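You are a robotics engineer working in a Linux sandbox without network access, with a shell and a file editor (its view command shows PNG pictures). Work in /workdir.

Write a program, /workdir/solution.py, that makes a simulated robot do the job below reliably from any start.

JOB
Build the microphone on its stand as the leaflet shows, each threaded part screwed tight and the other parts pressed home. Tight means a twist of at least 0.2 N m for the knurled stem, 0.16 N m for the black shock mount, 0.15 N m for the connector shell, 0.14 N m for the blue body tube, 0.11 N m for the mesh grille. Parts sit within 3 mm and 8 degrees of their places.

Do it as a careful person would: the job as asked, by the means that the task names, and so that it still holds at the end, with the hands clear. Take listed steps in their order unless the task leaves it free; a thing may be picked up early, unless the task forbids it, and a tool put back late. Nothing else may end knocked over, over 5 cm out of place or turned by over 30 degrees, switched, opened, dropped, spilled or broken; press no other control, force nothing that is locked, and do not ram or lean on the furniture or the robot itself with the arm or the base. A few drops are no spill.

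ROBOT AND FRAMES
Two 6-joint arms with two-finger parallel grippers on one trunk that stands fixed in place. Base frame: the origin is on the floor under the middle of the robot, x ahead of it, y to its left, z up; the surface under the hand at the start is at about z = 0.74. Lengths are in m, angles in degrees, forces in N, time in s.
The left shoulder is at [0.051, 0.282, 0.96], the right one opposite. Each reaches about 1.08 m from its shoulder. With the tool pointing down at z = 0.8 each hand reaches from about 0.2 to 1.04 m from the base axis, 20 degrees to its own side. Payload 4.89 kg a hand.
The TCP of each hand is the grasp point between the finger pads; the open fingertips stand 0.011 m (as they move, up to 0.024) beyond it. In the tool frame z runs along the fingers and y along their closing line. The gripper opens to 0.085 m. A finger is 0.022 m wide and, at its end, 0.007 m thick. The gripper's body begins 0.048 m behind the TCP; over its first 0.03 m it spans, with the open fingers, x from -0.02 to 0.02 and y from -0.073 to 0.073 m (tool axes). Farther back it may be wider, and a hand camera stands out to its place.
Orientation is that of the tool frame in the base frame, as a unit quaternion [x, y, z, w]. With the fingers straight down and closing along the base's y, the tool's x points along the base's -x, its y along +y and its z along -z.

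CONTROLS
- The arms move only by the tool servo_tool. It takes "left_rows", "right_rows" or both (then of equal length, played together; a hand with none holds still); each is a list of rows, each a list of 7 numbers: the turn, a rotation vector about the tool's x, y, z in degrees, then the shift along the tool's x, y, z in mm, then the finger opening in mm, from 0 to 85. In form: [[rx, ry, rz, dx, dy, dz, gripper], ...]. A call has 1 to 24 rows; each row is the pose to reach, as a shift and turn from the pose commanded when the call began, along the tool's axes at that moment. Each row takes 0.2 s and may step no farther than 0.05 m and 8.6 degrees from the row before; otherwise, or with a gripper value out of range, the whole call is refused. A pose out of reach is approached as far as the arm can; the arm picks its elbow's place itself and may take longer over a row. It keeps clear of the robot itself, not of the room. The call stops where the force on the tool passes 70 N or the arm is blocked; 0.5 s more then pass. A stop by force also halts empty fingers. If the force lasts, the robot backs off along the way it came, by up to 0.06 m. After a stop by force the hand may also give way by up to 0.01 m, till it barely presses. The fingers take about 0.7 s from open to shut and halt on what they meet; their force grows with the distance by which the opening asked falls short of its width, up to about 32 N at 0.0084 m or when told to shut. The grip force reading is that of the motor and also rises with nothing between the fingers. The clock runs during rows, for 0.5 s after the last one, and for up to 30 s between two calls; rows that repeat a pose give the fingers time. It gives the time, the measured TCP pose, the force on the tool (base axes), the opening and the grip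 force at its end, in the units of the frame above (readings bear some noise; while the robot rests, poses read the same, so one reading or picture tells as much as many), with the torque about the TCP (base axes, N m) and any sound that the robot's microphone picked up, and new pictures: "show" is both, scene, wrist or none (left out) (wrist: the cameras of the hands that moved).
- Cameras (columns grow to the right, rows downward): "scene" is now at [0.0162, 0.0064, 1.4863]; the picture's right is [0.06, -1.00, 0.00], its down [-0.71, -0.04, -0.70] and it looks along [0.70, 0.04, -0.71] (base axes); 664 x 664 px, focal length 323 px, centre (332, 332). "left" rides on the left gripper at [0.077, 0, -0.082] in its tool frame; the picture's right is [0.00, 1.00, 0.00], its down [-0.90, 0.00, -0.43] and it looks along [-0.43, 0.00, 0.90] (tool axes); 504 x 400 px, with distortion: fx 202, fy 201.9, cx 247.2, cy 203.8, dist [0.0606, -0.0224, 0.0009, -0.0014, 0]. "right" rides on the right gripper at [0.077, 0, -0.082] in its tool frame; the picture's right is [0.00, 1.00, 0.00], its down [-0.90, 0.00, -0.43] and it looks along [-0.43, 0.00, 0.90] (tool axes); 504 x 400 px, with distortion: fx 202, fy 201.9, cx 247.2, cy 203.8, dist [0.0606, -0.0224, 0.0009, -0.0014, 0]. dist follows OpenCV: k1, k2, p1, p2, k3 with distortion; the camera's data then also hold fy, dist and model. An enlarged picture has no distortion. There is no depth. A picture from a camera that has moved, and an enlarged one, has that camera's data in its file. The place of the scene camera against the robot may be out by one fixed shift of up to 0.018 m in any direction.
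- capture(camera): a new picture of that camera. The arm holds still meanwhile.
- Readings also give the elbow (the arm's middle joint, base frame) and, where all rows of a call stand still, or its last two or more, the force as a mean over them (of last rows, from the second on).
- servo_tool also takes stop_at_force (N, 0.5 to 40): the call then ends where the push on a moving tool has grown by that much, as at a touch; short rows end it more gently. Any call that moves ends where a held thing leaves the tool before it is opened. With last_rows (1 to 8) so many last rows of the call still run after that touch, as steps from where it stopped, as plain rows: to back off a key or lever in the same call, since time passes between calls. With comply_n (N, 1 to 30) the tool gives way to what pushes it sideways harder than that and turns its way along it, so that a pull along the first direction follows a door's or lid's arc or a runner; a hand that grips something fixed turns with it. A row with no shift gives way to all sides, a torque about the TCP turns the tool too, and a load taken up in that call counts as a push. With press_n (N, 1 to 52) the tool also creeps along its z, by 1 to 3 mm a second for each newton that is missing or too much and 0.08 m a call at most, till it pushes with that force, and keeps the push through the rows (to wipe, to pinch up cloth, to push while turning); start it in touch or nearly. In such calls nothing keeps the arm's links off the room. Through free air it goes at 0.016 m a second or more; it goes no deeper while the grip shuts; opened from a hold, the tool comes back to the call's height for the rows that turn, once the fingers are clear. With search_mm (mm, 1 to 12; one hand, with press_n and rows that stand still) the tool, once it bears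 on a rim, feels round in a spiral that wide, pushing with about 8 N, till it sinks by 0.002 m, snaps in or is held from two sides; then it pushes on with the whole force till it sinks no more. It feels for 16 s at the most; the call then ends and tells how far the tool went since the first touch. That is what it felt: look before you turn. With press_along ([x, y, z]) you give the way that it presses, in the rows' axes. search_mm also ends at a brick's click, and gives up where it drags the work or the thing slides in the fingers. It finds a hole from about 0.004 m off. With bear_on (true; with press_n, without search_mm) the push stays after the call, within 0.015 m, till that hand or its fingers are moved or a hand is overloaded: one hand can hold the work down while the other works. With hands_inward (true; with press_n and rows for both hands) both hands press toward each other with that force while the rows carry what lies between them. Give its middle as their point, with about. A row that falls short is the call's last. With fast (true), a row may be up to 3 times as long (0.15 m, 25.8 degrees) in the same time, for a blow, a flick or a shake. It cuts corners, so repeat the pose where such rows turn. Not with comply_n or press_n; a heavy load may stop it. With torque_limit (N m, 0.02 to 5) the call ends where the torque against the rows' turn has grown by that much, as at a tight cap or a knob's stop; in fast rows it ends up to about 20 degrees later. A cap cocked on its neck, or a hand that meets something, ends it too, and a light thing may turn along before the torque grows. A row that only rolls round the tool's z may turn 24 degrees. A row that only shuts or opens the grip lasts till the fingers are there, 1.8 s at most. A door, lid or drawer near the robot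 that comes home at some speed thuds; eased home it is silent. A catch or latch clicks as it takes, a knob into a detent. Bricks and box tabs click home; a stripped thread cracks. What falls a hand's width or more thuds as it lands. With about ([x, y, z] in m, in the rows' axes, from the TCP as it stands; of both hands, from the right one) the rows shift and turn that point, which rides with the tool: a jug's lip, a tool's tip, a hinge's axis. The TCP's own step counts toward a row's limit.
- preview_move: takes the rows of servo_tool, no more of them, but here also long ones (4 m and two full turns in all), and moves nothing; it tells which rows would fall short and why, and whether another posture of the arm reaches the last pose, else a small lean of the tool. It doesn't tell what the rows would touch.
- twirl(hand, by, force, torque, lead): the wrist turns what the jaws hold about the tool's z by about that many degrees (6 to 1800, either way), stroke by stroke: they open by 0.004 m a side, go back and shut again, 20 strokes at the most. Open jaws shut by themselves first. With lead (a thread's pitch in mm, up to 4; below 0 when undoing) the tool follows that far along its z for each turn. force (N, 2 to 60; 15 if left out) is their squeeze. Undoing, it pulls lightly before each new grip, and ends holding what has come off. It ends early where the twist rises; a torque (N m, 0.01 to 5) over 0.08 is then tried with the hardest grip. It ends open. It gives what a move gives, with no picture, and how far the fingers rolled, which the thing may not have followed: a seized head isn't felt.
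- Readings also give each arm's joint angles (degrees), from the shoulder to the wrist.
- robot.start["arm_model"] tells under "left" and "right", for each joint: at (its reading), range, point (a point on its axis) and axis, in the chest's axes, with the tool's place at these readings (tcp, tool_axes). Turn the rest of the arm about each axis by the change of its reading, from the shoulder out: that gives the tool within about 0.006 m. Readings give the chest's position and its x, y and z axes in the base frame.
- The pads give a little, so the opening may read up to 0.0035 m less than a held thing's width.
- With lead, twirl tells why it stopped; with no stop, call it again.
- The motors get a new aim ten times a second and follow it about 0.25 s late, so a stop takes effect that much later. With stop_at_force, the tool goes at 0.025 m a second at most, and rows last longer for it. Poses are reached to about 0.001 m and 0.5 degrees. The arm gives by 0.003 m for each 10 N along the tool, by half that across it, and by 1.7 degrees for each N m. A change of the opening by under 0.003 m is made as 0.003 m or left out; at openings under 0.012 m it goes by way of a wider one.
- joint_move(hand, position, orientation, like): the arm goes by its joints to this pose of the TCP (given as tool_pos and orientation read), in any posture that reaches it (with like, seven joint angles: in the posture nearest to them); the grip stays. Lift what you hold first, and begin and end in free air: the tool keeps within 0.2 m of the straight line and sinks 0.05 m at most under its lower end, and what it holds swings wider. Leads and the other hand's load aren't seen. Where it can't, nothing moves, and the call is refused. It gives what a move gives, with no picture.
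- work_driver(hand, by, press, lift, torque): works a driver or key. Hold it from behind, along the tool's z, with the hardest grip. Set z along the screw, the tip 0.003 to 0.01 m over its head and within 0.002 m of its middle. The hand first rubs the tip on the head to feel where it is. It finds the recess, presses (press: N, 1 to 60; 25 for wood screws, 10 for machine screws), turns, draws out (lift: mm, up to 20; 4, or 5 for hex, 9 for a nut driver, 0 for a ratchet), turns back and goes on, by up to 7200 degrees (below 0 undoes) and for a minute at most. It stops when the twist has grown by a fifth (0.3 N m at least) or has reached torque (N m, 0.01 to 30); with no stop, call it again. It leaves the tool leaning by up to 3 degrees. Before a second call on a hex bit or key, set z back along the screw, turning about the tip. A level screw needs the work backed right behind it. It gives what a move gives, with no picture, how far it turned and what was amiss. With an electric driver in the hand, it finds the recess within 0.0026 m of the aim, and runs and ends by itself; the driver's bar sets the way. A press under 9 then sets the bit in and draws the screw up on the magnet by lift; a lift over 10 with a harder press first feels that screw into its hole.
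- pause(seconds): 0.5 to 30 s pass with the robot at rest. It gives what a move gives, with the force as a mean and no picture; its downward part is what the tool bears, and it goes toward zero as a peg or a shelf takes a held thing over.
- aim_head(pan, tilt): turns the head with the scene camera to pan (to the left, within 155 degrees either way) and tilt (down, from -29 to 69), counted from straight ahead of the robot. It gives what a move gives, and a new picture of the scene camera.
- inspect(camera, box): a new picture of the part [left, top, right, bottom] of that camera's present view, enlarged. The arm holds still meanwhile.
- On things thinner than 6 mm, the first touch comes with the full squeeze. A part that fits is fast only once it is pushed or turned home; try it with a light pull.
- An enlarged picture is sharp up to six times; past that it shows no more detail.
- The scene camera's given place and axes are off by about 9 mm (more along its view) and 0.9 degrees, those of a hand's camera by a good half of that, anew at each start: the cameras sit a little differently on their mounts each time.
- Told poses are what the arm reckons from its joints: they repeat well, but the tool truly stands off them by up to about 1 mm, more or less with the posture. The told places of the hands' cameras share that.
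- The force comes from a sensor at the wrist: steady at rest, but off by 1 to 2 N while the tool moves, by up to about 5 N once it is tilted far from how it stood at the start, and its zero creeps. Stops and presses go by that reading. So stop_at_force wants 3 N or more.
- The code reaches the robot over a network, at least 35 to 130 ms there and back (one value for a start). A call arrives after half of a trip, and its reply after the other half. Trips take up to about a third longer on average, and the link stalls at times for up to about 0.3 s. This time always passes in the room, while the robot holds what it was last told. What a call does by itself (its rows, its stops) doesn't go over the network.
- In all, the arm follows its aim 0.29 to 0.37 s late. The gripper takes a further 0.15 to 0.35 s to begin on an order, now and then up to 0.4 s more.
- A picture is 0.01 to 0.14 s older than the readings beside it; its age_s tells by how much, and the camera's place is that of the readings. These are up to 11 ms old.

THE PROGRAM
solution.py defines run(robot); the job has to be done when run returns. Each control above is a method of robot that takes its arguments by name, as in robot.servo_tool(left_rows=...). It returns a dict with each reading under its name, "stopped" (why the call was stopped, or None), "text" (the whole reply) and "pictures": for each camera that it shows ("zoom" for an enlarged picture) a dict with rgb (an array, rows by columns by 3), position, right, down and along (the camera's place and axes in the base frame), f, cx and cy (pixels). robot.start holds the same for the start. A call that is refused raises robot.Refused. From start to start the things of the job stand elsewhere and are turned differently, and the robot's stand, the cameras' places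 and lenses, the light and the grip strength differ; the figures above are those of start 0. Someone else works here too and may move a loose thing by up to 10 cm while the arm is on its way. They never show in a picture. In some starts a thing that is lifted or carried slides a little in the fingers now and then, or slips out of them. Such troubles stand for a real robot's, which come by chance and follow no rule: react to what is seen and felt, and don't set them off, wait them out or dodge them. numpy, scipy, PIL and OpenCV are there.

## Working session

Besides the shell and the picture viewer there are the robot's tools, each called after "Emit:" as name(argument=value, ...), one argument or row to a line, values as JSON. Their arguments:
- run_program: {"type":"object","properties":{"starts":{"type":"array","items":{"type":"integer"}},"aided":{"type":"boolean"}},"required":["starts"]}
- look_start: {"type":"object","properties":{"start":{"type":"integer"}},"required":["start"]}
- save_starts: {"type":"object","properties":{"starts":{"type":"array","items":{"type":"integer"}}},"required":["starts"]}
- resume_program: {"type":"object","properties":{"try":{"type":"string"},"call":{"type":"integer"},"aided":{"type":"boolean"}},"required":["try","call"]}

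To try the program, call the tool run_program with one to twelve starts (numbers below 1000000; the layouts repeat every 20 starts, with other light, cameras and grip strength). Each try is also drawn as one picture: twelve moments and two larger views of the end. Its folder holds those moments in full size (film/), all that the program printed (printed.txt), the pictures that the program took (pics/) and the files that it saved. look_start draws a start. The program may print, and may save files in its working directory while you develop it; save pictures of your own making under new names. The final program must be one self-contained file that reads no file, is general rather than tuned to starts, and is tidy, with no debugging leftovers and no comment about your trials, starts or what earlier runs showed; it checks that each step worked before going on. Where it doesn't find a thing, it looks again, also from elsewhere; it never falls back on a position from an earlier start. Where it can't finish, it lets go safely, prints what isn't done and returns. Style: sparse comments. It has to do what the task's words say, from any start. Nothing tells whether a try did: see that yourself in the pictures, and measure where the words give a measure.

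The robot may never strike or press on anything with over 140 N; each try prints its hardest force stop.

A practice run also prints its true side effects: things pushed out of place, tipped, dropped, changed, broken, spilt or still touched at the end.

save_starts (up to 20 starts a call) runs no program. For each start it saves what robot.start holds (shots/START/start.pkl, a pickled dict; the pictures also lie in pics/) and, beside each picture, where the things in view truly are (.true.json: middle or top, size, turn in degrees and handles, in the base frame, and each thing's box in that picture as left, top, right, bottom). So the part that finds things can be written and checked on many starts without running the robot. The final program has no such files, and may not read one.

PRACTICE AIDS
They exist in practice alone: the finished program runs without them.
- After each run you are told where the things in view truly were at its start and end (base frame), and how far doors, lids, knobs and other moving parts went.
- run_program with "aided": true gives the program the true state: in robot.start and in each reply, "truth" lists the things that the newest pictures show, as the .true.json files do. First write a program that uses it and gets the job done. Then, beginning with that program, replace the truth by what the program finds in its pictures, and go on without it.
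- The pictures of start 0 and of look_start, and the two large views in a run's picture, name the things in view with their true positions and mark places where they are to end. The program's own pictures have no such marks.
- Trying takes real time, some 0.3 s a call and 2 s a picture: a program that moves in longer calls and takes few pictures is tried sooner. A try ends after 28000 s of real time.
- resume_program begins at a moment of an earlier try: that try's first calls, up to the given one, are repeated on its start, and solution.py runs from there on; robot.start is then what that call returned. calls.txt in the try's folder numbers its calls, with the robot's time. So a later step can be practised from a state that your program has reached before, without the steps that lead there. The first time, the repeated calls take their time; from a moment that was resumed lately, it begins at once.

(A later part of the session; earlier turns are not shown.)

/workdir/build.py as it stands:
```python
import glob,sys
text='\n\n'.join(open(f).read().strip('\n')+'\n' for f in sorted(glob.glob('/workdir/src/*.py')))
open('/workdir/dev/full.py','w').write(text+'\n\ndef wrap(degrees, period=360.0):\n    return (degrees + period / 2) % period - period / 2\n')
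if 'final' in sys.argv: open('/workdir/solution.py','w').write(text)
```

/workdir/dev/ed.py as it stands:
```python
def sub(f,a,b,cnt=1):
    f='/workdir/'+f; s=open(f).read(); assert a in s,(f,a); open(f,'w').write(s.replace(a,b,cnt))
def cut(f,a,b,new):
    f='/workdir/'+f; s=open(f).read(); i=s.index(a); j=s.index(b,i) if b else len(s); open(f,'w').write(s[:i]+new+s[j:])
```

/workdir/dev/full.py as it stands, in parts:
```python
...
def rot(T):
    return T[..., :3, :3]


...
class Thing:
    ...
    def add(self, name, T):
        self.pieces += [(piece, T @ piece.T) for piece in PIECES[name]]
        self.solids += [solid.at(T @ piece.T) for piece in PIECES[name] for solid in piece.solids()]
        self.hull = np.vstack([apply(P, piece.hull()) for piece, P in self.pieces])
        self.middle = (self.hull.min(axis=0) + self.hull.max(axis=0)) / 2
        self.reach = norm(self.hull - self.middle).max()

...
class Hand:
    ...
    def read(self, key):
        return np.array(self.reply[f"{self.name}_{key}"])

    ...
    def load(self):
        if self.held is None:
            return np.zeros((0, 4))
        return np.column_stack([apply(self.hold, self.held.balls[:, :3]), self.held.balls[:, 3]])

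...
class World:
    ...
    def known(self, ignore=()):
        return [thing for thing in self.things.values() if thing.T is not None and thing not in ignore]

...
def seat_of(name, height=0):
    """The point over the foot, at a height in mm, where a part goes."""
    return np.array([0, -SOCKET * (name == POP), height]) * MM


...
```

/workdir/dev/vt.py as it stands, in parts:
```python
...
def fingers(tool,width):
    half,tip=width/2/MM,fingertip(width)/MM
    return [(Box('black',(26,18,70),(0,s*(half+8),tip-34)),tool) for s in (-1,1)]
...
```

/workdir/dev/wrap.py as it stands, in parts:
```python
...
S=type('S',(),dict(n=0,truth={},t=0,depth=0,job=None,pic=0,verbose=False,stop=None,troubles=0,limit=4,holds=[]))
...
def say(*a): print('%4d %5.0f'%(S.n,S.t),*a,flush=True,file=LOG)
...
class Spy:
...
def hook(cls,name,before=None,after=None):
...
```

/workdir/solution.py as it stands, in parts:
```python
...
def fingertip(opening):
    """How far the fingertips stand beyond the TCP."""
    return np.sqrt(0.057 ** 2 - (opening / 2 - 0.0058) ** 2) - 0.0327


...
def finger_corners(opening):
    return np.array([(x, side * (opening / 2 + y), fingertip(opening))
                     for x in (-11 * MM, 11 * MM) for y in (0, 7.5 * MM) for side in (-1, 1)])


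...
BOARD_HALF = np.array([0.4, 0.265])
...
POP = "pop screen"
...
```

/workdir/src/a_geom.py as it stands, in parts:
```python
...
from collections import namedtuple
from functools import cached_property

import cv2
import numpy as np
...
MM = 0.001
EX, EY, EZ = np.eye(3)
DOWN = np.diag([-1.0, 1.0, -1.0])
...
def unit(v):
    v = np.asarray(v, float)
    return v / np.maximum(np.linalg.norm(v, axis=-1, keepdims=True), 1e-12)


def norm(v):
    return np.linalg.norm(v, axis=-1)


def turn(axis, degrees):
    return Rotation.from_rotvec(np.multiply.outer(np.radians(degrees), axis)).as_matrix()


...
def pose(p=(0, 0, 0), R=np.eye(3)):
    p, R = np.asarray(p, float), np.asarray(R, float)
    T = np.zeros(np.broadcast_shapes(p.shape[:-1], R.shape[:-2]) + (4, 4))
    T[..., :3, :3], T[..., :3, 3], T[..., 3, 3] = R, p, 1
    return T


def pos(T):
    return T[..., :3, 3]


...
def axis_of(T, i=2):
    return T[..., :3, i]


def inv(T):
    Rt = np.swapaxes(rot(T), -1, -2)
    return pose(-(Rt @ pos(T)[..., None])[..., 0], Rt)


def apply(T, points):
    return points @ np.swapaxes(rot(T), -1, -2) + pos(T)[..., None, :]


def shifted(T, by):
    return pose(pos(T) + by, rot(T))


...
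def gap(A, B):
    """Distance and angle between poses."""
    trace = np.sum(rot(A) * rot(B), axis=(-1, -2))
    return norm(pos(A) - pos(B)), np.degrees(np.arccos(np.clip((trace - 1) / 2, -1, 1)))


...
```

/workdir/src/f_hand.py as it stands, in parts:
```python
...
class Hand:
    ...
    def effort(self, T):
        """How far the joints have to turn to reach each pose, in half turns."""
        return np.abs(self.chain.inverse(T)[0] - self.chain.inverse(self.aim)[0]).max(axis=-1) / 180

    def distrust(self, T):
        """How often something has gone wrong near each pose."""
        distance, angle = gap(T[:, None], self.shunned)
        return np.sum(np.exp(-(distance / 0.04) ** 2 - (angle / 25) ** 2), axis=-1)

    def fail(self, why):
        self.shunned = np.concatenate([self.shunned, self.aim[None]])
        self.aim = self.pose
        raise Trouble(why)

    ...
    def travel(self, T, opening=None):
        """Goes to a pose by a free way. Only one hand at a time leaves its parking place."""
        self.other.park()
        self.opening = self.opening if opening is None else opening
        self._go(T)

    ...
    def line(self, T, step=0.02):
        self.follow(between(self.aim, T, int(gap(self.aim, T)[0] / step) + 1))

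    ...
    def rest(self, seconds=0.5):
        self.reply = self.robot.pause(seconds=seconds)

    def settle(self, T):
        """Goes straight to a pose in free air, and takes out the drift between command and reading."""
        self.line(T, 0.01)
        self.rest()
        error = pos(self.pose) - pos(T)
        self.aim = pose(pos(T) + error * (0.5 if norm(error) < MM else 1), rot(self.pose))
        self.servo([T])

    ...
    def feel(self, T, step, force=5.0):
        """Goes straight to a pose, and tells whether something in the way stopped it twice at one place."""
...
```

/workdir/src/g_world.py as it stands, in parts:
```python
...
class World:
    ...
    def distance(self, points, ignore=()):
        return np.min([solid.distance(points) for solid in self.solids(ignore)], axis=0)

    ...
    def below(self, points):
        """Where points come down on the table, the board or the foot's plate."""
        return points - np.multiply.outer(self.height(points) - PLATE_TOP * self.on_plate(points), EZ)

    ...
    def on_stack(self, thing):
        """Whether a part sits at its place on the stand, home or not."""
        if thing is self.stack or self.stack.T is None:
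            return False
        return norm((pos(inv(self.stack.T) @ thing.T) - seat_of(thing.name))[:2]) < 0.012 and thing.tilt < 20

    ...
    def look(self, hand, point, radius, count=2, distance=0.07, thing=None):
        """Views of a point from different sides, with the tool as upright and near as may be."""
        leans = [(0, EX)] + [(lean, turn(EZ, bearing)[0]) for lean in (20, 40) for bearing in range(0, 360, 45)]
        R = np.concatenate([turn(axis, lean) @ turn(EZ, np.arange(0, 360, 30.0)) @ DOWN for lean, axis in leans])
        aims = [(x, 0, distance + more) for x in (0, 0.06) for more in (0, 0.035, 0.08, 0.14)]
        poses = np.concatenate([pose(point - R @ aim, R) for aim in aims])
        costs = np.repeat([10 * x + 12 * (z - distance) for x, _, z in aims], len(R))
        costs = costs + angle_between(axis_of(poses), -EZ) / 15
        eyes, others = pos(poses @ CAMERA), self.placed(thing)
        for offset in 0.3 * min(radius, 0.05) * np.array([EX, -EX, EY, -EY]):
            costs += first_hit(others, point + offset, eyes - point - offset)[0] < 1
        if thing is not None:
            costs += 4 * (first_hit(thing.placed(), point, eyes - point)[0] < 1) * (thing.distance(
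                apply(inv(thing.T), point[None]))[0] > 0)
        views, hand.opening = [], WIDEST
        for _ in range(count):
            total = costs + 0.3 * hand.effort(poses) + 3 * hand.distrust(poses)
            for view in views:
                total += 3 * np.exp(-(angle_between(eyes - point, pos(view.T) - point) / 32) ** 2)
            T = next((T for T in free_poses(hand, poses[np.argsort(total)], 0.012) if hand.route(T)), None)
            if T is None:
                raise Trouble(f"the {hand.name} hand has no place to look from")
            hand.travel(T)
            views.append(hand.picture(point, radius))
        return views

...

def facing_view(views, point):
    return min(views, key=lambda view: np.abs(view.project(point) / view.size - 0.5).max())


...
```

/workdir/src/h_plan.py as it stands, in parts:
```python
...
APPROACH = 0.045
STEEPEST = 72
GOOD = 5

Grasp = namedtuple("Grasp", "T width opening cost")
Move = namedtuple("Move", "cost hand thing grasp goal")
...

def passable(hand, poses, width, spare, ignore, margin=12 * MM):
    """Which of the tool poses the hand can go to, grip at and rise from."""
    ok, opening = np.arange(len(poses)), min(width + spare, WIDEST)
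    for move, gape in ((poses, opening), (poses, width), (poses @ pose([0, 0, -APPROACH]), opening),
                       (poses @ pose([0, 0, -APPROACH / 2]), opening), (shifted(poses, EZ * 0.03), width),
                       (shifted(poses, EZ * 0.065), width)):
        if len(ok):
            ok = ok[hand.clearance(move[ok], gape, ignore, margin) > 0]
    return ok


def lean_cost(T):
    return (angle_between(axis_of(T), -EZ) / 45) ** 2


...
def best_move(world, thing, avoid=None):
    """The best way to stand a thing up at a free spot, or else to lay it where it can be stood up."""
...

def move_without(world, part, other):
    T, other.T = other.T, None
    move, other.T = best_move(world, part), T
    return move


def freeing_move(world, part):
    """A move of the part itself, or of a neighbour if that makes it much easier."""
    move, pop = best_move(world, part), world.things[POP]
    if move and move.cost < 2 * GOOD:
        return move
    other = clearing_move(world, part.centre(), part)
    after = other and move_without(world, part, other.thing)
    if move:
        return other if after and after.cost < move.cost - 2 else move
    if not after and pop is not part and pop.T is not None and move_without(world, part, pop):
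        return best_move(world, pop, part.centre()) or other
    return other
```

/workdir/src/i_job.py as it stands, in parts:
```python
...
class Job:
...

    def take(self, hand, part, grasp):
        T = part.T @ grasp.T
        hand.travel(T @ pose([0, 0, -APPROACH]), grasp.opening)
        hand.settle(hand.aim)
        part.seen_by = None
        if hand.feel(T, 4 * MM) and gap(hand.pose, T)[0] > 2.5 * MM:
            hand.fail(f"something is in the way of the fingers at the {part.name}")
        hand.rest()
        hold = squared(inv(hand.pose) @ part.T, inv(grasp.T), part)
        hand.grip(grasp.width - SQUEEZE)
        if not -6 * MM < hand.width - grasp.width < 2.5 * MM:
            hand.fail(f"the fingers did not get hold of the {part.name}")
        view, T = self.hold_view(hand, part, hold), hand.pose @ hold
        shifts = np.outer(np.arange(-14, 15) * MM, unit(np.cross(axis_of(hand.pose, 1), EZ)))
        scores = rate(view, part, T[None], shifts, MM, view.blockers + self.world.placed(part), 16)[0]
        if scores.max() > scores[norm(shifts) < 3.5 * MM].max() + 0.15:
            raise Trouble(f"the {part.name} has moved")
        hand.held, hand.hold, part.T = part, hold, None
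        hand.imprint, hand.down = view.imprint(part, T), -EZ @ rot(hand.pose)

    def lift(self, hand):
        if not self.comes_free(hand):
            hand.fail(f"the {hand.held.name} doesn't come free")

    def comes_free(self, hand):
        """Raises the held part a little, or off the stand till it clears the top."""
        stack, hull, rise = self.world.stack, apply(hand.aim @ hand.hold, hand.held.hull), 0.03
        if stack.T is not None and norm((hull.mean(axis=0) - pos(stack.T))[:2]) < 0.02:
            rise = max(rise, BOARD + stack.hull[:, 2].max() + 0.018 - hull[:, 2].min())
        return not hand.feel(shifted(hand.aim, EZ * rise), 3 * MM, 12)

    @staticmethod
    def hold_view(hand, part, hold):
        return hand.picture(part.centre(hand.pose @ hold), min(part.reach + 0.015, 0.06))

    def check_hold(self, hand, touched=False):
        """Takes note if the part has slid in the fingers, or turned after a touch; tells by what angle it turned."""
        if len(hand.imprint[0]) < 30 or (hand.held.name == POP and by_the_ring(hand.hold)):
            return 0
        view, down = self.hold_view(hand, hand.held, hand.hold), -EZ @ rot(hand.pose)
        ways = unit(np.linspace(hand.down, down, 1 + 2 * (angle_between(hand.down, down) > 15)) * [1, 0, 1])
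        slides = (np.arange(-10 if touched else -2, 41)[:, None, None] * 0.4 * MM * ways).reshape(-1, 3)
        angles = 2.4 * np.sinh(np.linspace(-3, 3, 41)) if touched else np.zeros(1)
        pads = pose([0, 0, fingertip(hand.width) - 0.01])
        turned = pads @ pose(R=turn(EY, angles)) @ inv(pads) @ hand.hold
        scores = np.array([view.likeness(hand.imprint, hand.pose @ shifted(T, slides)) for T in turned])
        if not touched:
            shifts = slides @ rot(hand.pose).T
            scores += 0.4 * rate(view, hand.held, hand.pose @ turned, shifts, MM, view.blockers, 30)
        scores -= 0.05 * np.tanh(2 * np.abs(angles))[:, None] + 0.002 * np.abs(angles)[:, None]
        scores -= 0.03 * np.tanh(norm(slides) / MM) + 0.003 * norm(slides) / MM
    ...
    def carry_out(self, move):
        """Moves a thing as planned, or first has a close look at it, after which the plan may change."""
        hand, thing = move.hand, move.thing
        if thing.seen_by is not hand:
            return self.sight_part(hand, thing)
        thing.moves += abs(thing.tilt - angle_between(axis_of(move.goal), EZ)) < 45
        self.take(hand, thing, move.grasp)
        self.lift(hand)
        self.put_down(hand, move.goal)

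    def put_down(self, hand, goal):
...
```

```bash
cd /workdir; cp solution.py old/solution_071.py; cd dev; python - <<'EOF'
from ed import *
sub('src/g_world.py','''        leans = [(0, EX)] + [(lean, turn(EZ, bearing)[0]) for lean in (20, 40) for bearing in range(0, 360, 45)]
        R = np.concatenate([turn(axis, lean) @ turn(EZ, np.arange(0, 360, 30.0)) @ DOWN for lean, axis in leans])
        aims = [(x, 0, distance + more) for x in (0, 0.06) for more in (0, 0.035, 0.08, 0.14)]
''','''        R, aims = leaning(20, 40), [(x, 0, distance + more) for x in (0, 0.06) for more in (0, 0.035, 0.08, 0.14)]
''')
sub('src/g_world.py','''def facing_view(views, point):''','''def leaning(*angles):
    """Orientations of the tool: straight down, and leaning by the angles to all sides."""
    leans = [(0, EX)] + [(lean, turn(EZ, bearing)[0]) for lean in angles for bearing in range(0, 360, 45)]
    return np.concatenate([turn(axis, lean) @ turn(EZ, np.arange(0, 360, 30.0)) @ DOWN for lean, axis in leans])


def facing_view(views, point):''')
sub('src/h_plan.py','''GOOD = 5
''','''GOOD = 5
SLIDE = 0.045
''')
sub('src/h_plan.py','''def move_without(world, part, other):''','''def sliding_move(world, thing):
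    """The best way to slide a part that can't be grasped into the open, with the shut fingers."""
    balls, centre, R, moves = apply(thing.T, thing.balls[:, :3]), thing.centre(), leaning(15, 30, 45, 60), []
    tips = axis_of(pose(R=R)) * fingertip(0)
    corners = apply(pose(-tips, R), finger_corners(0))
    for way in turn(EZ, np.arange(0, 360, 15.0))[:, 0]:
        shifts = np.outer(np.linspace(0, SLIDE, 5), way)
        rooms = world.distance(balls + shifts[:, None], (thing,)).min(axis=1)
        edges = np.min(BOARD_HALF - np.abs(apply(inv(world.bench.T), centre + shifts)[:, :2]), axis=1)
        if rooms.min() < min(rooms[0], 3 * MM) - MM or edges[0] < 0 or edges[-1] < 0.05:
            continue
        room = np.minimum(world.distance(centre + shifts[-1] + np.outer([0.02, 0.05], EZ), (thing,)), 0.08).mean()
        back = ((centre - balls) @ way)[np.abs((balls - centre) @ np.cross(EZ, way)) < 0.018].max()
        for spare, hand in product((4 * MM, 8 * MM, 14 * MM), world.hands):
            places = world.below(centre - np.outer(back + spare + (corners @ way).max(axis=1), way))
            T = pose(places - tips + np.outer(2 * MM - corners[..., 2].min(axis=1), EZ), R)
            for shift, ignore in ((shifts[0], ()), (shifts[2], (thing,)), (shifts[4], (thing,))):
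                T = T[passable(hand, shifted(T, shift), 0, 0, ignore, 6 * MM, rises=())]
            if len(T):
                costs = lean_cost(T) + 0.2 * hand.effort(T) + 2 * hand.distrust(T) + 0.5 * (hand is not thing.seen_by)
                moves.append(Move(costs.min() + 40 * (spare - 2 * room), hand, thing,
                                  Grasp(inv(thing.T) @ T[costs.argmin()], 0, 0, 0), shifted(thing.T, shifts[-1])))
    return min(moves, key=lambda move: move.cost, default=None)


def move_without(world, part, other):''')
sub('src/h_plan.py','''def passable(hand, poses, width, spare, ignore, margin=12 * MM):''','''def passable(hand, poses, width, spare, ignore, margin=12 * MM, rises=(0.03, 0.065)):''')
sub('src/h_plan.py','''                       (poses @ pose([0, 0, -APPROACH / 2]), opening), (shifted(poses, EZ * 0.03), width),
                       (shifted(poses, EZ * 0.065), width)):''','''                       (poses @ pose([0, 0, -APPROACH / 2]), opening),
                       *((shifted(poses, EZ * rise), width) for rise in rises)):''')
sub('src/h_plan.py','''        return best_move(world, pop, part.centre()) or other
    return other''','''        return best_move(world, pop, part.centre()) or other
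    if not after and part.moves < 6 and part.name != POP and not world.on_stack(part):
        return sliding_move(world, part) or other
    return other''')
sub('src/a_geom.py','''from functools import cached_property
''','''from functools import cached_property
from itertools import product
''')
sub('src/i_job.py','''        self.take(hand, thing, move.grasp)
        self.lift(hand)
        self.put_down(hand, move.goal)
''','''        if move.grasp.width == 0:
            return self.slide(hand, thing, thing.T @ move.grasp.T, pos(move.goal) - pos(thing.T))
        self.take(hand, thing, move.grasp)
        self.lift(hand)
        self.put_down(hand, move.goal)

    def slide(self, hand, part, start, way):
        self.reach(hand, part, start, 0)
        if hand.feel(shifted(start, way), 2 * MM, 6):
            hand.shun()
        part.T = shifted(part.T, unit(way) * max(norm(pos(hand.aim) - pos(start)) - 6 * MM, 0))
        hand.line(shifted(hand.aim, -unit(way) * 5 * MM))
        hand.line(hand.aim @ pose([0, 0, -APPROACH]), 0.008)
''')
sub('src/i_job.py','''    def take(self, hand, part, grasp):
        T = part.T @ grasp.T
        hand.travel(T @ pose([0, 0, -APPROACH]), grasp.opening)
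        hand.settle(hand.aim)
        part.seen_by = None
        if hand.feel(T, 4 * MM) and gap(hand.pose, T)[0] > 2.5 * MM:
            hand.fail(f"something is in the way of the fingers at the {part.name}")
        hand.rest()
''','''    @staticmethod
    def reach(hand, part, T, opening):
        hand.travel(T @ pose([0, 0, -APPROACH]), opening)
        hand.settle(hand.aim)
        part.seen_by = None
        if hand.feel(T, 4 * MM) and gap(hand.pose, T)[0] > 2.5 * MM:
            hand.fail(f"something is in the way of the fingers at the {part.name}")

    def take(self, hand, part, grasp):
        self.reach(hand, part, part.T @ grasp.T, grasp.opening)
        hand.rest()
''')
sub('src/f_hand.py','''    def fail(self, why):
        self.shunned = np.concatenate([self.shunned, self.aim[None]])
        self.aim = self.pose
''','''    def shun(self):
        self.shunned = np.concatenate([self.shunned, self.aim[None]])

    def fail(self, why):
        self.shun()
        self.aim = self.pose
''')
EOF
cd ..; python build.py; cd dev; export OMP_NUM_THREADS=1; (timeout 280 python dry_leaf.py 608 5 18 1009 > /tmp/l1.txt 2>&1 &  (FLIP=1 timeout 280 python dry_leaf.py 608 2004 2005 2007 > /tmp/l2.txt 2>&1); wait); cut -c1-220 /tmp/l1.txt /tmp/l2.txt
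```

```text
608 deck 134 x528 deck~l(-3.2 14>14 w0) deck~l(12.3 24>70 w44) deck^l(1.5 29>9 w22) OK 46s
5 circuit board -90 x681 FAIL Trouble('no hand can get at the circuit board') ['prepare', 'next_move'] 4s
18 capsule -75 x771 caps~l(-2.1 29>29 w0) caps~l(-2.6 14>14 w0) caps~r(-2.7 14>14 w0) caps^r(6.8 4>70 w10) OK 49s
1009 grille 180 x531 gril~r(-5.1 14>14 w0) gril~l(13.3 19>70 w50) gril^l(2.2 40>49 w50) OK 107s
608 deck 134 x528 deck~r(-2.7 0>0 w0) deck~l(-3.7 14>14 w0) deck~r(-5.4 0>0 w0) deck~r(16.8 45>51 w44) deck^r(1.6 30>9 w22) OK 89s
2004 transformer 90 x622 tran~l(-0.9 45>45 w0) tran~l(9.0 20>20 w34) tran^l(3.3 40>49 w34) OK 34s
2005 circuit board 92 x689 circ~r(-1.7 45>45 w0) circ~l(8.0 1>1 w30) circ^l(3.2 42>49 w30) OK 45s
2007 deck 0 x672 deck~r(-1.5 45>45 w0) deck~r(1.4 9>9 w22) OK 22s
```

```bash
cd /workdir; cd dev; python - <<'EOF'
from ed import *
cut('src/h_plan.py','def sliding_move(world, thing):','def move_without(world, part, other):','''def open_ways(world, thing):
    """The ways in which a part can slide over the board, and their costs, which fall with the room at their ends."""
    balls, centre = apply(thing.T, thing.balls[:, :3]), thing.centre()
    for way in turn(EZ, np.arange(0, 360, 15.0))[:, 0] @ rot(world.bench.T).T:
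        shifts = np.outer(np.linspace(0, SLIDE, 5), way)
        rooms = world.distance(balls + shifts[:, None], (thing,)).min(axis=1)
        edges = np.min(BOARD_HALF - np.abs(apply(inv(world.bench.T), centre + shifts)[:, :2]), axis=1)
        if rooms.min() > min(rooms[0], 3 * MM) - MM and edges[0] > 0 and edges[-1] > 0.05:
            above = centre + shifts[-1] + np.outer([0.02, 0.05], EZ)
            yield way, 80 * np.maximum(0.08 - world.distance(above, (thing,)), 0).mean()


def sliding_move(world, thing):
    """The best way to slide a part that can't be grasped into the open, with the shut fingers."""
    centre, R, best = thing.centre(), leaning(15, 30, 45, 60), None
    balls, tips = apply(thing.T, thing.balls[:, :3]) - centre, R[:, :, 2] * fingertip(0)
    corners = apply(pose(-tips, R), finger_corners(0))
    for way, cost in sorted(open_ways(world, thing), key=lambda option: option[1]):
        side = np.cross(EZ, way)
        back = (corners @ way).max(axis=1) - (balls @ way)[np.abs(balls @ side) < 0.018].min()
        for aside, spare, hand in product((0, 7, -7), (4, 10), world.hands):
            least = cost + 0.1 * abs(aside) + 0.04 * spare + 0.5 * (hand is not thing.seen_by)
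            if best and best.cost < least + 0.3:
                continue
            places = world.below(centre + side * aside * MM - np.outer(back + spare * MM, way))
            T = pose(places - tips + np.outer(2 * MM - corners[..., 2].min(axis=1), EZ), R)
            for share, ignore in ((0, ()), (0.5, (thing,)), (1, (thing,))):
                T = T[passable(hand, shifted(T, way * SLIDE * share), 0, 0, ignore, 6 * MM, rises=())]
            costs = least + lean_cost(T) + 0.2 * hand.effort(T) + 2 * hand.distrust(T)
            if len(T) and (best is None or costs.min() < best.cost):
                grasp = Grasp(inv(thing.T) @ T[costs.argmin()], 0, 0, 0)
                best = Move(costs.min(), hand, thing, grasp, shifted(thing.T, way * SLIDE))
    return best


''')
EOF
cd ..; python build.py; grep -n "def sliding_move" -A26 dev/full.py | tail -6; cd dev; export OMP_NUM_THREADS=1; (timeout 100 python dry_leaf.py 608 5 > /tmp/l1.txt 2>&1 &  (timeout 100 python dry_leaf.py 2007 18 > /tmp/l2.txt 2>&1); wait); cut -c1-220 /tmp/l1.txt /tmp/l2.txt; cat t_plate_run.py; cat stub.py; tail -5 ../runs/071_start608/calls.txt; grep -n -i "left the tool" ../runs/071_start608/calls.txt | head
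```

```text
1670-
1671-
1672-def move_without(world, part, other):
1673-    T, other.T = other.T, None
1674-    move, other.T = best_move(world, part), T
1675-    return move
608 deck 134 x528 deck~r(3.7 14>14 w0) deck~l(11.6 24>70 w44) deck^l(1.5 30>9 w22) OK 29s
2007 deck 0 x672 deck~r(4.9 45>45 w0) deck~r(1.4 9>9 w22) OK 21s
"""Real job up to the tube, with three parts dropped on the foot's plate, and the pop screen laid on edge."""
from wrap import *
from wrap import run as wrapped
_mate,_build=Job.mate,Job.build_in
def mate(j,hand,joint):
    if joint.name in S.plate:
        S.plate.remove(joint.name); w=j.world; part=hand.held
        for k in range(400):
            R=turn(EZ,S.rng.uniform(0,360))@turn(EX,S.rng.choice([0,35]))
            goal=pose(pos(w.stack.T)+turn(EZ,S.rng.uniform(0,360))@[.062,0,.05+k*.0003],R); T=goal@inv(hand.hold)
            if hand.clearance(T[None],min(hand.width+.012,WIDEST))[0]>.004 and hand.route(T): break
        hand.travel(T); say('DROP',part.name,'at',apply(inv(w.bench.T),pos(goal)[None])[0]/MM); hand.grip(hand.width+.01); hand.rest(1)
        part.hint,hand.held=pos(hand.aim),None; S.troubles=0; S.cpu=time.process_time()+260; hand.fail('dropped')
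    return _mate(j,hand,joint)
def build_in(j,joint):
    part=j.world.things[joint.name]
    if joint.name==POP and not hasattr(S,'laid'):
        S.laid=1; S.troubles=2; S.cpu=time.process_time()+150
        while part.tilt<20: j.carry_out(best_move(j.world,part))
    return _build(j,joint)
def run(robot):
    names=[J.name for J in JOINTS[:7]]; S.plate=list(S.rng.choice(names,3,replace=False))
    Job.mate,Job.build_in=mate,build_in
    wrapped(robot,only=names+[POP])
import sys; sys.path.insert(0,'/workdir/dev'); import wrap
def run(robot): wrap.run(robot,verbose=True)
903 1994.4 s servo_tool
904 1998.0 s servo_tool
905 1999.1 s pause
906 1999.2 s inspect
907 2008.5 s servo_tool
```

```bash
cd /workdir; cat > dev/t_resume.py <<'EOF'
"""Goes on with a stand that is built up to a given part."""
from wrap import *
def run(robot,start,first,stop=None):
    st=pickle.load(open(f'/workdir/shots/{start}/start.pkl','rb')); spy=Spy(robot); spy.start={**st,**robot.start,'pictures':st['pictures']}
    S.stop,S.limit=stop,5
    def prep(j):
        S.job=j; w=j.world
        while j.todo[0].name!=first:
            J=j.todo.pop(0); w.stack.add(J.name,pose(seat_of(J.name,J.seat))); del w.things[J.name]
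    hook(Job,'do',before=prep); hook(Job,'slide',after=lambda r,j,h,p,s,way:say('slid',p.name,way/MM,h.read('force')))
    try: full.run(spy)
    except SystemExit: pass
    print('left:',[j.name for j in S.job.todo],S.n,'calls')
EOF
cat > solution.py <<'EOF'
import sys; sys.path.insert(0,'/workdir/dev'); import t_resume
def run(robot): t_resume.run(robot,608,'deck','capsule')
EOF
cd dev; export OMP_NUM_THREADS=1; nohup nice timeout 900 python dry_leaf.py 5 18 1009 2004 2005 $(seq 20 39) > /tmp/l1.txt 2>&1 &
echo started
```

```text
started
```

Emit:
resume_program(
  try="071_start608",
  call=907,
  aided=true,
)

```text
start 608: the program ran to its end; ended at 2530 s after 217 calls; force stops 0; side effects: none; picture: runs/073_start608/film.png
truly, at the start (base frame, m): heavy round stand foot middle [0.394, -0.16, 0.772], turned 72.0 degrees; red rubber damper middle [0.505, 0.17, 0.757], turned -179.0 degrees; knurled stem middle [0.553, -0.149, 0.765], turned 129.0 degrees; black shock mount middle [0.375, 0.19, 0.767], turned 71.0 degrees; connector shell middle [0.359, 0.006, 0.774], turned 94.0 degrees; copper output transformer middle [0.55, 0.12, 0.764], turned -179.0 degrees; green circuit board middle [0.462, -0.297, 0.757], turned -152.0 degrees; blue body tube middle [0.574, -0.498, 0.776], turned -167.0 degrees; cream capsule deck middle [0.335, -0.384, 0.766], turned 143.0 degrees; gold microphone capsule middle [0.602, -0.407, 0.758], turned -20.0 degrees; mesh grille middle [0.523, -0.422, 0.777], turned -152.0 degrees; pop screen middle [0.355, -0.472, 0.878], turned -87.0 degrees; microphone leaflet middle [0.69, -0.153, 0.885], turned -87.0 degrees; microphone work board middle [0.528, -0.162, 0.754], turned -87.0 degrees
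truly, at the end (base frame, m): heavy round stand foot middle [0.394, -0.161, 0.772], turned 72.0 degrees; red rubber damper middle [0.395, -0.161, 0.777], turned 178.0 degrees; knurled stem middle [0.394, -0.161, 0.801], turned -90.0 degrees; black shock mount middle [0.394, -0.161, 0.826], turned 77.0 degrees; connector shell middle [0.394, -0.161, 0.847], turned -152.0 degrees; copper output transformer middle [0.394, -0.161, 0.873], turned 73.0 degrees; green circuit board middle [0.394, -0.161, 0.902], turned -109.0 degrees; blue body tube middle [0.394, -0.161, 0.897], turned 80.0 degrees; cream capsule deck middle [0.394, -0.161, 0.949], turned -16.0 degrees; gold microphone capsule middle [0.602, -0.408, 0.758], turned -19.0 degrees; mesh grille middle [0.521, -0.419, 0.777], turned 122.0 degrees; pop screen middle [0.355, -0.472, 0.878], turned -87.0 degrees; microphone work board middle [0.528, -0.162, 0.754], turned -87.0 degrees; microphone leaflet middle [0.69, -0.153, 0.885], turned -87.0 degrees
left: ['capsule', 'grille', 'pop screen'] 217 calls
```

```bash
cd /workdir; cut -c1-190 runs/073_start608/log.txt; cut -c1-200 /tmp/l1.txt
```

```text
  34  2079 calibrated left [-0.75  2.23 -5.5 ] [-0.09  0.7   0.14] m[0.62 0.61 0.63 0.58 0.65 0.71] err [ 0.37 -0.03] yaw -0.3 mat [ 92.59 124.82 145.59]
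  59  2138 calibrated right [ 1.46 -6.43  6.11] [0.32 0.01 0.31] m[0.62 0.64 0.56 0.53 0.66 0.68] err [ 0.11 -0.34] yaw -0.3 mat [ 79.54 103.31 123.41]
  59  2138 surveyed; missing []
  59  2138 ===== deck cpu 39
  66  2164 sight right deck m[0.62 0.49] [1.19 1.19] err [-0.14 -1.05  0.14] tilt 134/135
  66  2164 shift deck right cost 3.2 lean 15->15 tilt 134 w0 to [ 0.56 -0.06]
  73  2190 slid deck [-13.72  42.86  -0.  ] [-2.6 -1.8  0.8]
  80  2205 sight right deck m[0.51 0.51] [0.94 1.01] err [0.5  0.18 0.14] tilt 134/134
  88  2238 sight left deck m[0.55 0.56] [0.79 0.88] err [0.49 0.14 0.14] tilt 134/134
  88  2238 shift deck left cost 3.0 lean 15->15 tilt 134 w0 to [ 0.56 -0.02]
  95  2268 slid deck [-13.72  42.86  -0.  ] [-1.   0.5  0.1]
 103  2288 sight right deck m[0.53 0.56] [1.03 1.03] err [-0.45 -0.93  0.14] tilt 134/134
 103  2288 shift deck right cost 3.1 lean 15->15 tilt 134 w0 to [0.56 0.01]
 110  2317 slid deck [-13.72  42.86  -0.  ] [-2.7 -1.2  0.5]
 117  2332 sight right deck m[0.64 0.53] [1.03 1.34] err [-0.11 -0.19  0.14] tilt 134/134
 125  2350 sight right deck m[0.6  0.47] [1.34 1.34] err [ 0.02 -0.36  0.14] tilt 134/134
 125  2350 shift deck right cost 2.8 lean 15->15 tilt 134 w0 to [0.54 0.04]
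 132  2375 slid deck [-24.35  37.85  -0.  ] [-2.4 -1.9  0.9]
 140  2394 sight left deck m[0.48 0.68] [1.34 1.21] err [-0.39 -0.48  0.14] tilt 134/134
 140  2394 shift deck left cost 21.0 lean 36->61 tilt 40 w44 to [0.48 0.06]
 148  2409 took deck w43.9 f 39.3 marks 1083 err [ 0.05 -0.5  -0.46] tilt 134/134
 153  2419   hold 0.33/0.33 err [-0.3   0.02  0.74] tilt 40/40
 166  2443 sight left deck m[0.66 0.79] [1.21 1.36] err [ 0.13  0.02 -0.5 ] tilt 0/0
 173  2458 stack left m[0.62 0.63] err [0.24 0.07] yaw -1.7
 180  2472 sight left deck m[0.69 0.65] [1.36 1.25] err [ 0.09  0.26 -0.5 ] tilt 0/0
 188  2483 took deck w21.6 f 40.6 marks 771 err [ 0.24 -0.53 -0.4 ] tilt 0/0
 192  2492   hover m[0.65] [-0.1   0.04 -0.  ]
 194  2493   hold 0.61/0.66 err [ 0.31  0.22 -0.1 ] tilt 0/0
 202  2506   hop [ 0.09  0.5  -3.9 ]  [-0.4  0.4  0.6]
 204  2508   hold 0.80/0.84 err [ 0.44 -0.37 -0.8 ] tilt 0/1
 206  2512  . servo {'press_n': 26} ['heard: snap']  z216.7 F [-3.8, 4.7, 25.9] tz 0.06 j6 -170.0 w21.6
 217  2530 upright deck m[0.73 0.67] err [ 0.21 -0.04 -0.31] tilt 0/0 over seat [0.12 0.19]
 217  2530 ===== capsule cpu 108
5 circuit board -90 x681 circ~r(4.7 29>29 w0) circ~r(4.7 29>29 w0) circ~r(4.7 29>29 w0) circ~r(4.7 29>29 w0) circ~r(4.7 29>29 w0) circ~r(4.9 29>29 w0) caps~r(4.8 4>4 w32) gril~r(4.5 20>20 w50) caps^r(
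18 capsule -75 x771 caps~l(4.2 14>14 w0) caps~l(4.2 14>14 w0) caps~r(4.2 14>14 w0) caps~l(4.2 14>14 w0) caps~r(4.2 14>14 w0) caps~l(4.2 14>14 w0) FAIL Trouble('no hand can get at the capsule') ['prepa
1009 grille 180 x531 gril~r(1.1 14>14 w0) gril~l(13.4 19>70 w50) gril^l(2.2 40>49 w50) OK 94s
2004 transformer 90 x622 tran~l(5.3 45>45 w0) tran~l(12.5 31>31 w34) tran^l(3.3 40>49 w34) OK 46s
2005 circuit board 92 x689 circ~r(4.8 45>45 w0) circ~l(8.8 1>1 w30) circ^l(3.2 42>49 w30) OK 35s
20 damper 90 x681 damp~l(5.4 0>0 w42) damp^l(4.0 30>59 w42) OK 7s
21 stem 90 x676 stem~r(5.2 0>0 w38) stem^r(2.6 39>50 w26) OK 11s
22 mount 0 x590 OK 1s
23 shell 151 x659 shel~r(4.7 30>30 w48) shel^r(2.2 49>40 w48) OK 9s
24 transformer 90 x662 tran~r(5.6 9>9 w34) tran^l(3.5 40>49 w34) OK 8s
25 circuit board 0 x552 OK 2s
26 tube 0 x618 OK 1s
27 deck 0 x630 OK 1s
28 capsule -75 x830 caps^r(6.5 15>59 w10) OK 6s
29 grille 90 x530 gril^l(3.7 42>49 w50) OK 27s
30 damper 0 x567 OK 1s
31 stem 0 x544 stem~r(0.7 0>0 w26) OK 6s
32 mount 0 x552 OK 1s
33 shell 90 x719 shel~r(4.9 9>9 w48) shel^l(2.3 49>40 w48) OK 9s
34 transformer 90 x521 tran~r(5.0 0>0 w34) tran^r(3.4 40>49 w34) OK 8s
35 circuit board 92 x680 circ~l(5.0 1>1 w30) circ^l(3.3 42>49 w30) OK 10s
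36 tube 90 x556 tube^l(5.9 42>50 w47) OK 10s
37 deck 0 x661 OK 2s
38 capsule 0 x617 caps~l(1.6 0>0 w32) OK 8s
39 grille 90 x709 gril^r(2.6 30>59 w50) OK 14s
```

```bash
cd /workdir; pkill -f dry_leaf; cd dev; python - <<'EOF'
from ed import *
sub('src/h_plan.py','''def move_without(world, part, other):
    T, other.T = other.T, None
    move, other.T = best_move(world, part), T
    return move
''','''def move_without(world, part, *others):
    poses = {other: other.T for other in others}
    for other in others:
        other.T = None
    move = best_move(world, part)
    for other in others:
        other.T = poses[other]
    return move
''')
sub('src/h_plan.py','''    if not after and part.moves < 6 and part.name != POP and not world.on_stack(part):
        return sliding_move(world, part) or other
    return other''','''    if after or (other and move_without(world, part, *world.known((part, world.stack)))):
        return other
    slides = part.moves < 10 and part is not pop and not world.on_stack(part)
    return (sliding_move(world, part) if slides else None) or other''')
sub('src/h_plan.py','''            above = centre + shifts[-1] + np.outer([0.02, 0.05], EZ)
            yield way, 80 * np.maximum(0.08 - world.distance(above, (thing,)), 0).mean()
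''','''            ahead = centre + np.outer([1, 1, 4], shifts[-1]) + np.outer([0.02, 0.05, 0.03], EZ)
            yield way, np.maximum(0.08 - world.distance(ahead, (thing,)), 0) @ [50, 50, 6]
''')
sub('src/h_plan.py','''least = cost + 0.1 * abs(aside)''','''least = cost + 0.05 * abs(aside)''')
EOF
cd ..; python build.py final; awk 'length>124{print FILENAME": "FNR": "length}' solution.py; cd dev; export OMP_NUM_THREADS=1; (timeout 110 python dry.py 5 8 > /tmp/l1.txt 2>&1 &  (FLIP=1 timeout 110 python dry_leaf.py 608 2007 > /tmp/l2.txt 2>&1); wait); cut -c1-220 /tmp/l1.txt /tmp/l2.txt
```

```text
5 gril^r(2.6 40>49 w50) stem^l(3.1 39>50 w26) circ~r(5.9 18>18 w30) circ^r(3.5 41>50 w30) tube^r(2.4 39>50 w47) caps^r(4.6 35>59 w32) 65s 4799 rows
608 deck 134 x528 deck~l(3.6 30>30 w0) deck~r(15.4 27>71 w44) deck^r(1.5 30>9 w22) OK 40s
2007 deck 0 x672 deck~r(6.0 29>29 w0) deck~r(1.7 20>20 w22) OK 22s
```

Emit:
run_program(
  starts=[621,624,627,628,629,630],
)

```text
start 621: the program ran to its end; ended at 2303 s after 1044 calls; force stops 0; side effects: none; picture: runs/074_start621/film.png
truly, at the start (base frame, m): heavy round stand foot middle [0.514, 0.001, 0.772], turned -91.0 degrees; red rubber damper middle [0.383, 0.159, 0.757], turned 59.0 degrees; knurled stem middle [0.393, 0.067, 0.765], turned 131.0 degrees; black shock mount middle [0.514, 0.351, 0.767], turned 179.0 degrees; connector shell middle [0.501, 0.182, 0.774], turned 55.0 degrees; copper output transformer middle [0.634, 0.281, 0.764], turned 23.0 degrees; green circuit board middle [0.373, -0.352, 0.757], turned -49.0 degrees; blue body tube middle [0.584, -0.376, 0.776], turned -126.0 degrees; cream capsule deck middle [0.526, -0.126, 0.766], turned 107.0 degrees; gold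 microphone capsule middle [0.511, -0.278, 0.758], turned 51.0 degrees; mesh grille middle [0.492, -0.35, 0.777], turned -40.0 degrees; pop screen middle [0.427, -0.313, 0.878], turned -92.0 degrees; microphone leaflet middle [0.787, -0.022, 0.885], turned -92.0 degrees; microphone work board middle [0.625, -0.018, 0.754], turned -92.0 degrees
truly, at the end (base frame, m): heavy round stand foot middle [0.514, 0.001, 0.772], turned -91.0 degrees; red rubber damper middle [0.514, 0.001, 0.777], turned 58.0 degrees; knurled stem middle [0.514, 0.001, 0.801], turned -163.0 degrees; black shock mount middle [0.514, 0.001, 0.826], turned -101.0 degrees; connector shell middle [0.514, 0.001, 0.847], turned 172.0 degrees; copper output transformer middle [0.514, 0.001, 0.873], turned -92.0 degrees; blue body tube middle [0.514, 0.001, 0.897], turned -153.0 degrees; cream capsule deck middle [0.514, 0.001, 0.949], turned 106.0 degrees; gold microphone capsule middle [0.514, 0.001, 0.976], turned 88.0 degrees; mesh grille middle [0.514, 0.001, 0.969], turned -80.0 degrees; pop screen middle [0.452, 0.002, 0.898], turned -91.0 degrees

start 624: the program ran to its end; ended at 2539 s after 1170 calls; force stops 0; side effects: none; picture: runs/074_start624/film.png
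truly, at the start (base frame, m): heavy round stand foot middle [0.782, -0.023, 0.772], turned -89.0 degrees; red rubber damper middle [0.831, 0.134, 0.757], turned -150.0 degrees; knurled stem middle [0.835, 0.313, 0.765], turned 15.0 degrees; black shock mount middle [0.691, 0.321, 0.767], turned 73.0 degrees; connector shell middle [0.603, 0.158, 0.774], turned -5.0 degrees; copper output transformer middle [0.742, 0.216, 0.764], turned -151.0 degrees; green circuit board middle [0.606, -0.345, 0.757], turned -116.0 degrees; blue body tube middle [0.902, -0.309, 0.776], turned -51.0 degrees; cream capsule deck middle [0.611, -0.153, 0.766], turned 7.0 degrees; gold microphone capsule middle [0.8, -0.19, 0.758], turned 178.0 degrees; mesh grille middle [0.79, -0.299, 0.777], turned 168.0 degrees; pop screen middle [0.67, -0.324, 0.878], turned -89.0 degrees; microphone work board middle [0.857, -0.022, 0.754], turned -89.0 degrees
truly, at the end (base frame, m): heavy round stand foot middle [0.782, -0.023, 0.772], turned -90.0 degrees; red rubber damper middle [0.782, -0.023, 0.777], turned -165.0 degrees; knurled stem middle [0.782, -0.023, 0.801], turned 37.0 degrees; black shock mount middle [0.782, -0.023, 0.826], turned 67.0 degrees; connector shell middle [0.782, -0.023, 0.847], turned 38.0 degrees; copper output transformer middle [0.782, -0.023, 0.873], turned -93.0 degrees; green circuit board middle [0.782, -0.023, 0.902], turned 89.0 degrees; blue body tube middle [0.782, -0.023, 0.897], turned -2.0 degrees; cream capsule deck middle [0.782, -0.023, 0.949], turned 52.0 degrees; gold microphone capsule middle [0.782, -0.023, 0.976], turned 89.0 degrees; mesh grille middle [0.782, -0.023, 0.969], turned 21.0 degrees; pop screen middle [0.72, -0.023, 0.898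], turned -90.0 degrees
damper: the damper is not where it was
capsule: the capsule slipped out of the fingers
capsule: the capsule slipped out of the fingers

start 627: the program ran to its end; ended at 2417 s after 1112 calls; force stops 0; side effects: none; picture: runs/074_start627/film.png
truly, at the start (base frame, m): heavy round stand foot middle [0.392, -0.123, 0.772], turned 147.0 degrees; red rubber damper middle [0.266, 0.086, 0.757], turned -14.0 degrees; knurled stem middle [0.264, 0.214, 0.765], turned 163.0 degrees; black shock mount middle [0.405, 0.147, 0.767], turned 120.0 degrees; connector shell middle [0.54, 0.23, 0.774], turned 40.0 degrees; copper output transformer middle [0.438, 0.283, 0.764], turned -21.0 degrees; green circuit board middle [0.45, -0.452, 0.757], turned 72.0 degrees; blue body tube middle [0.552, -0.28, 0.776], turned -169.0 degrees; cream capsule deck middle [0.523, -0.416, 0.766], turned 33.0 degrees; gold microphone capsule middle [0.397, -0.407, 0.758], turned -51.0 degrees; mesh grille middle [0.448, -0.3, 0.777], turned 99.0 degrees; pop screen middle [0.356, -0.378, 0.878], turned -87.0 degrees; microphone leaflet middle [0.69, -0.058, 0.885], turned -87.0 degrees; microphone work board middle [0.528, -0.068, 0.754], turned -87.0 degrees
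truly, at the end (base frame, m): heavy round stand foot middle [0.392, -0.122, 0.772], turned 146.0 degrees; red rubber damper middle [0.392, -0.123, 0.777], turned 14.0 degrees; black shock mount middle [0.392, -0.122, 0.826], turned 111.0 degrees; connector shell middle [0.392, -0.122, 0.847], turned 94.0 degrees; copper output transformer middle [0.392, -0.122, 0.873], turned -35.0 degrees; blue body tube middle [0.392, -0.122, 0.897], turned -36.0 degrees; cream capsule deck middle [0.392, -0.122, 0.949], turned 44.0 degrees; gold microphone capsule middle [0.392, -0.122, 0.976], turned -35.0 degrees; mesh grille middle [0.392, -0.122, 0.969], turned -44.0 degrees; pop screen middle [0.426, -0.071, 0.898], turned -34.0 degrees
capsule: the capsule is not where it was

start 628: the program ran to its end; ended at 2505 s after 1135 calls; force stops 0; side effects: none; picture: runs/074_start628/film.png
truly, at the start (base frame, m): heavy round stand foot middle [0.394, -0.16, 0.772], turned 72.0 degrees; red rubber damper middle [0.505, 0.17, 0.757], turned -179.0 degrees; knurled stem middle [0.553, -0.149, 0.765], turned 129.0 degrees; black shock mount middle [0.375, 0.19, 0.767], turned 71.0 degrees; connector shell middle [0.359, 0.006, 0.774], turned 94.0 degrees; copper output transformer middle [0.55, 0.12, 0.764], turned -179.0 degrees; green circuit board middle [0.462, -0.297, 0.757], turned -152.0 degrees; blue body tube middle [0.574, -0.498, 0.776], turned -167.0 degrees; cream capsule deck middle [0.335, -0.384, 0.766], turned 143.0 degrees; gold microphone capsule middle [0.602, -0.407, 0.758], turned -20.0 degrees; mesh grille middle [0.523, -0.422, 0.777], turned -152.0 degrees; pop screen middle [0.355, -0.472, 0.878], turned -87.0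 degrees; microphone leaflet middle [0.69, -0.153, 0.885], turned -87.0 degrees; microphone work board middle [0.528, -0.162, 0.754], turned -87.0 degrees
truly, at the end (base frame, m): heavy round stand foot middle [0.394, -0.161, 0.772], turned 72.0 degrees; red rubber damper middle [0.394, -0.161, 0.777], turned 119.0 degrees; knurled stem middle [0.394, -0.161, 0.801], turned 30.0 degrees; black shock mount middle [0.394, -0.161, 0.826], turned 77.0 degrees; connector shell middle [0.394, -0.161, 0.847], turned 178.0 degrees; copper output transformer middle [0.394, -0.161, 0.873], turned -110.0 degrees; green circuit board middle [0.393, -0.161, 0.902], turned 70.0 degrees; blue body tube middle [0.394, -0.161, 0.897], turned 175.0 degrees; gold microphone capsule middle [0.394, -0.161, 0.976], turned -108.0 degrees; mesh grille middle [0.394, -0.161, 0.969], turned 157.0 degrees; pop screen middle [0.453, -0.179, 0.898], turned -108.0 degrees

start 629: the program ran to its end; ended at 2330 s after 1065 calls; force stops 0; side effects: none; picture: runs/074_start629/film.png
truly, at the start (base frame, m): heavy round stand foot middle [0.623, 0.04, 0.772], turned -90.0 degrees; red rubber damper middle [0.661, 0.375, 0.757], turned 102.0 degrees; knurled stem middle [0.453, 0.341, 0.765], turned 165.0 degrees; black shock mount middle [0.505, 0.251, 0.767], turned -74.0 degrees; connector shell middle [0.457, 0.141, 0.774], turned -76.0 degrees; copper output transformer middle [0.756, 0.299, 0.764], turned -141.0 degrees; green circuit board middle [0.585, -0.333, 0.757], turned -25.0 degrees; blue body tube middle [0.711, -0.282, 0.776], turned 50.0 degrees; cream capsule deck middle [0.457, -0.274, 0.766], turned 87.0 degrees; gold microphone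 capsule middle [0.474, -0.334, 0.758], turned -173.0 degrees; mesh grille middle [0.57, -0.186, 0.777], turned 126.0 degrees; pop screen middle [0.508, -0.26, 0.878], turned -90.0 degrees; microphone work board middle [0.698, 0.04, 0.754], turned -90.0 degrees; microphone leaflet middle [0.86, 0.04, 0.885], turned -90.0 degrees
truly, at the end (base frame, m): heavy round stand foot middle [0.623, 0.04, 0.772], turned -90.0 degrees; red rubber damper middle [0.624, 0.04, 0.777], turned 42.0 degrees; knurled stem middle [0.623, 0.04, 0.801], turned 55.0 degrees; black shock mount middle [0.623, 0.04, 0.826], turned 24.0 degrees; connector shell middle [0.623, 0.04, 0.847], turned 71.0 degrees; copper output transformer middle [0.623, 0.04, 0.873], turned -92.0 degrees; green circuit board middle [0.623, 0.04, 0.902], turned -91.0 degrees; blue body tube middle [0.623, 0.04, 0.897], turned 28.0 degrees; cream capsule deck middle [0.623, 0.04, 0.949], turned 116.0 degrees; gold microphone capsule middle [0.623, 0.04, 0.976], turned -90.0 degrees; mesh grille middle [0.623, 0.04, 0.969], turned -119.0 degrees; pop screen middle [0.561, 0.04, 0.898], turned -90.0 degrees

start 630: the program ran to its end; ended at 2386 s after 1049 calls; force stops 0; side effects: none; picture: runs/074_start630/film.png
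truly, at the start (base frame, m): heavy round stand foot middle [0.494, -0.014, 0.772], turned 109.0 degrees; red rubber damper middle [0.602, 0.216, 0.757], turned 61.0 degrees; knurled stem middle [0.647, -0.09, 0.765], turned -68.0 degrees; black shock mount middle [0.503, 0.3, 0.767], turned -176.0 degrees; connector shell middle [0.659, 0.132, 0.774], turned 68.0 degrees; copper output transformer middle [0.406, 0.224, 0.764], turned 85.0 degrees; green circuit board middle [0.416, -0.168, 0.757], turned -143.0 degrees; blue body tube middle [0.649, -0.38, 0.776], turned -27.0 degrees; cream capsule deck middle [0.523, -0.376, 0.766], turned 148.0 degrees; gold microphone capsule middle [0.547, -0.189, 0.758], turned -146.0 degrees; mesh grille middle [0.614, -0.168, 0.777], turned 85.0 degrees; pop screen middle [0.471, -0.316, 0.878], turned -89.0 degrees; microphone work board middle [0.657, -0.013, 0.754], turned -89.0 degrees; microphone leaflet middle [0.819, -0.011, 0.885], turned -89.0 degrees
truly, at the end (base frame, m): heavy round stand foot middle [0.494, -0.014, 0.772], turned 109.0 degrees; red rubber damper middle [0.495, -0.014, 0.777], turned 50.0 degrees; knurled stem middle [0.494, -0.014, 0.801], turned 121.0 degrees; black shock mount middle [0.494, -0.014, 0.826], turned 120.0 degrees; connector shell middle [0.494, -0.014, 0.847], turned 158.0 degrees; copper output transformer middle [0.494, -0.014, 0.873], turned 107.0 degrees; green circuit board middle [0.494, -0.014, 0.902], turned -72.0 degrees; blue body tube middle [0.494, -0.014, 0.897], turned -103.0 degrees; gold microphone capsule middle [0.494, -0.014, 0.976], turned -71.0 degrees; mesh grille middle [0.494, -0.014, 0.969], turned -15.0 degrees; pop screen middle [0.553,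 0.006, 0.898], turned -71.0 degrees
```

```bash
cd /workdir; cp solution.py old/solution_074.py; cmp solution.py runs/074_start621/solution.py && echo same
```

```text
same
```

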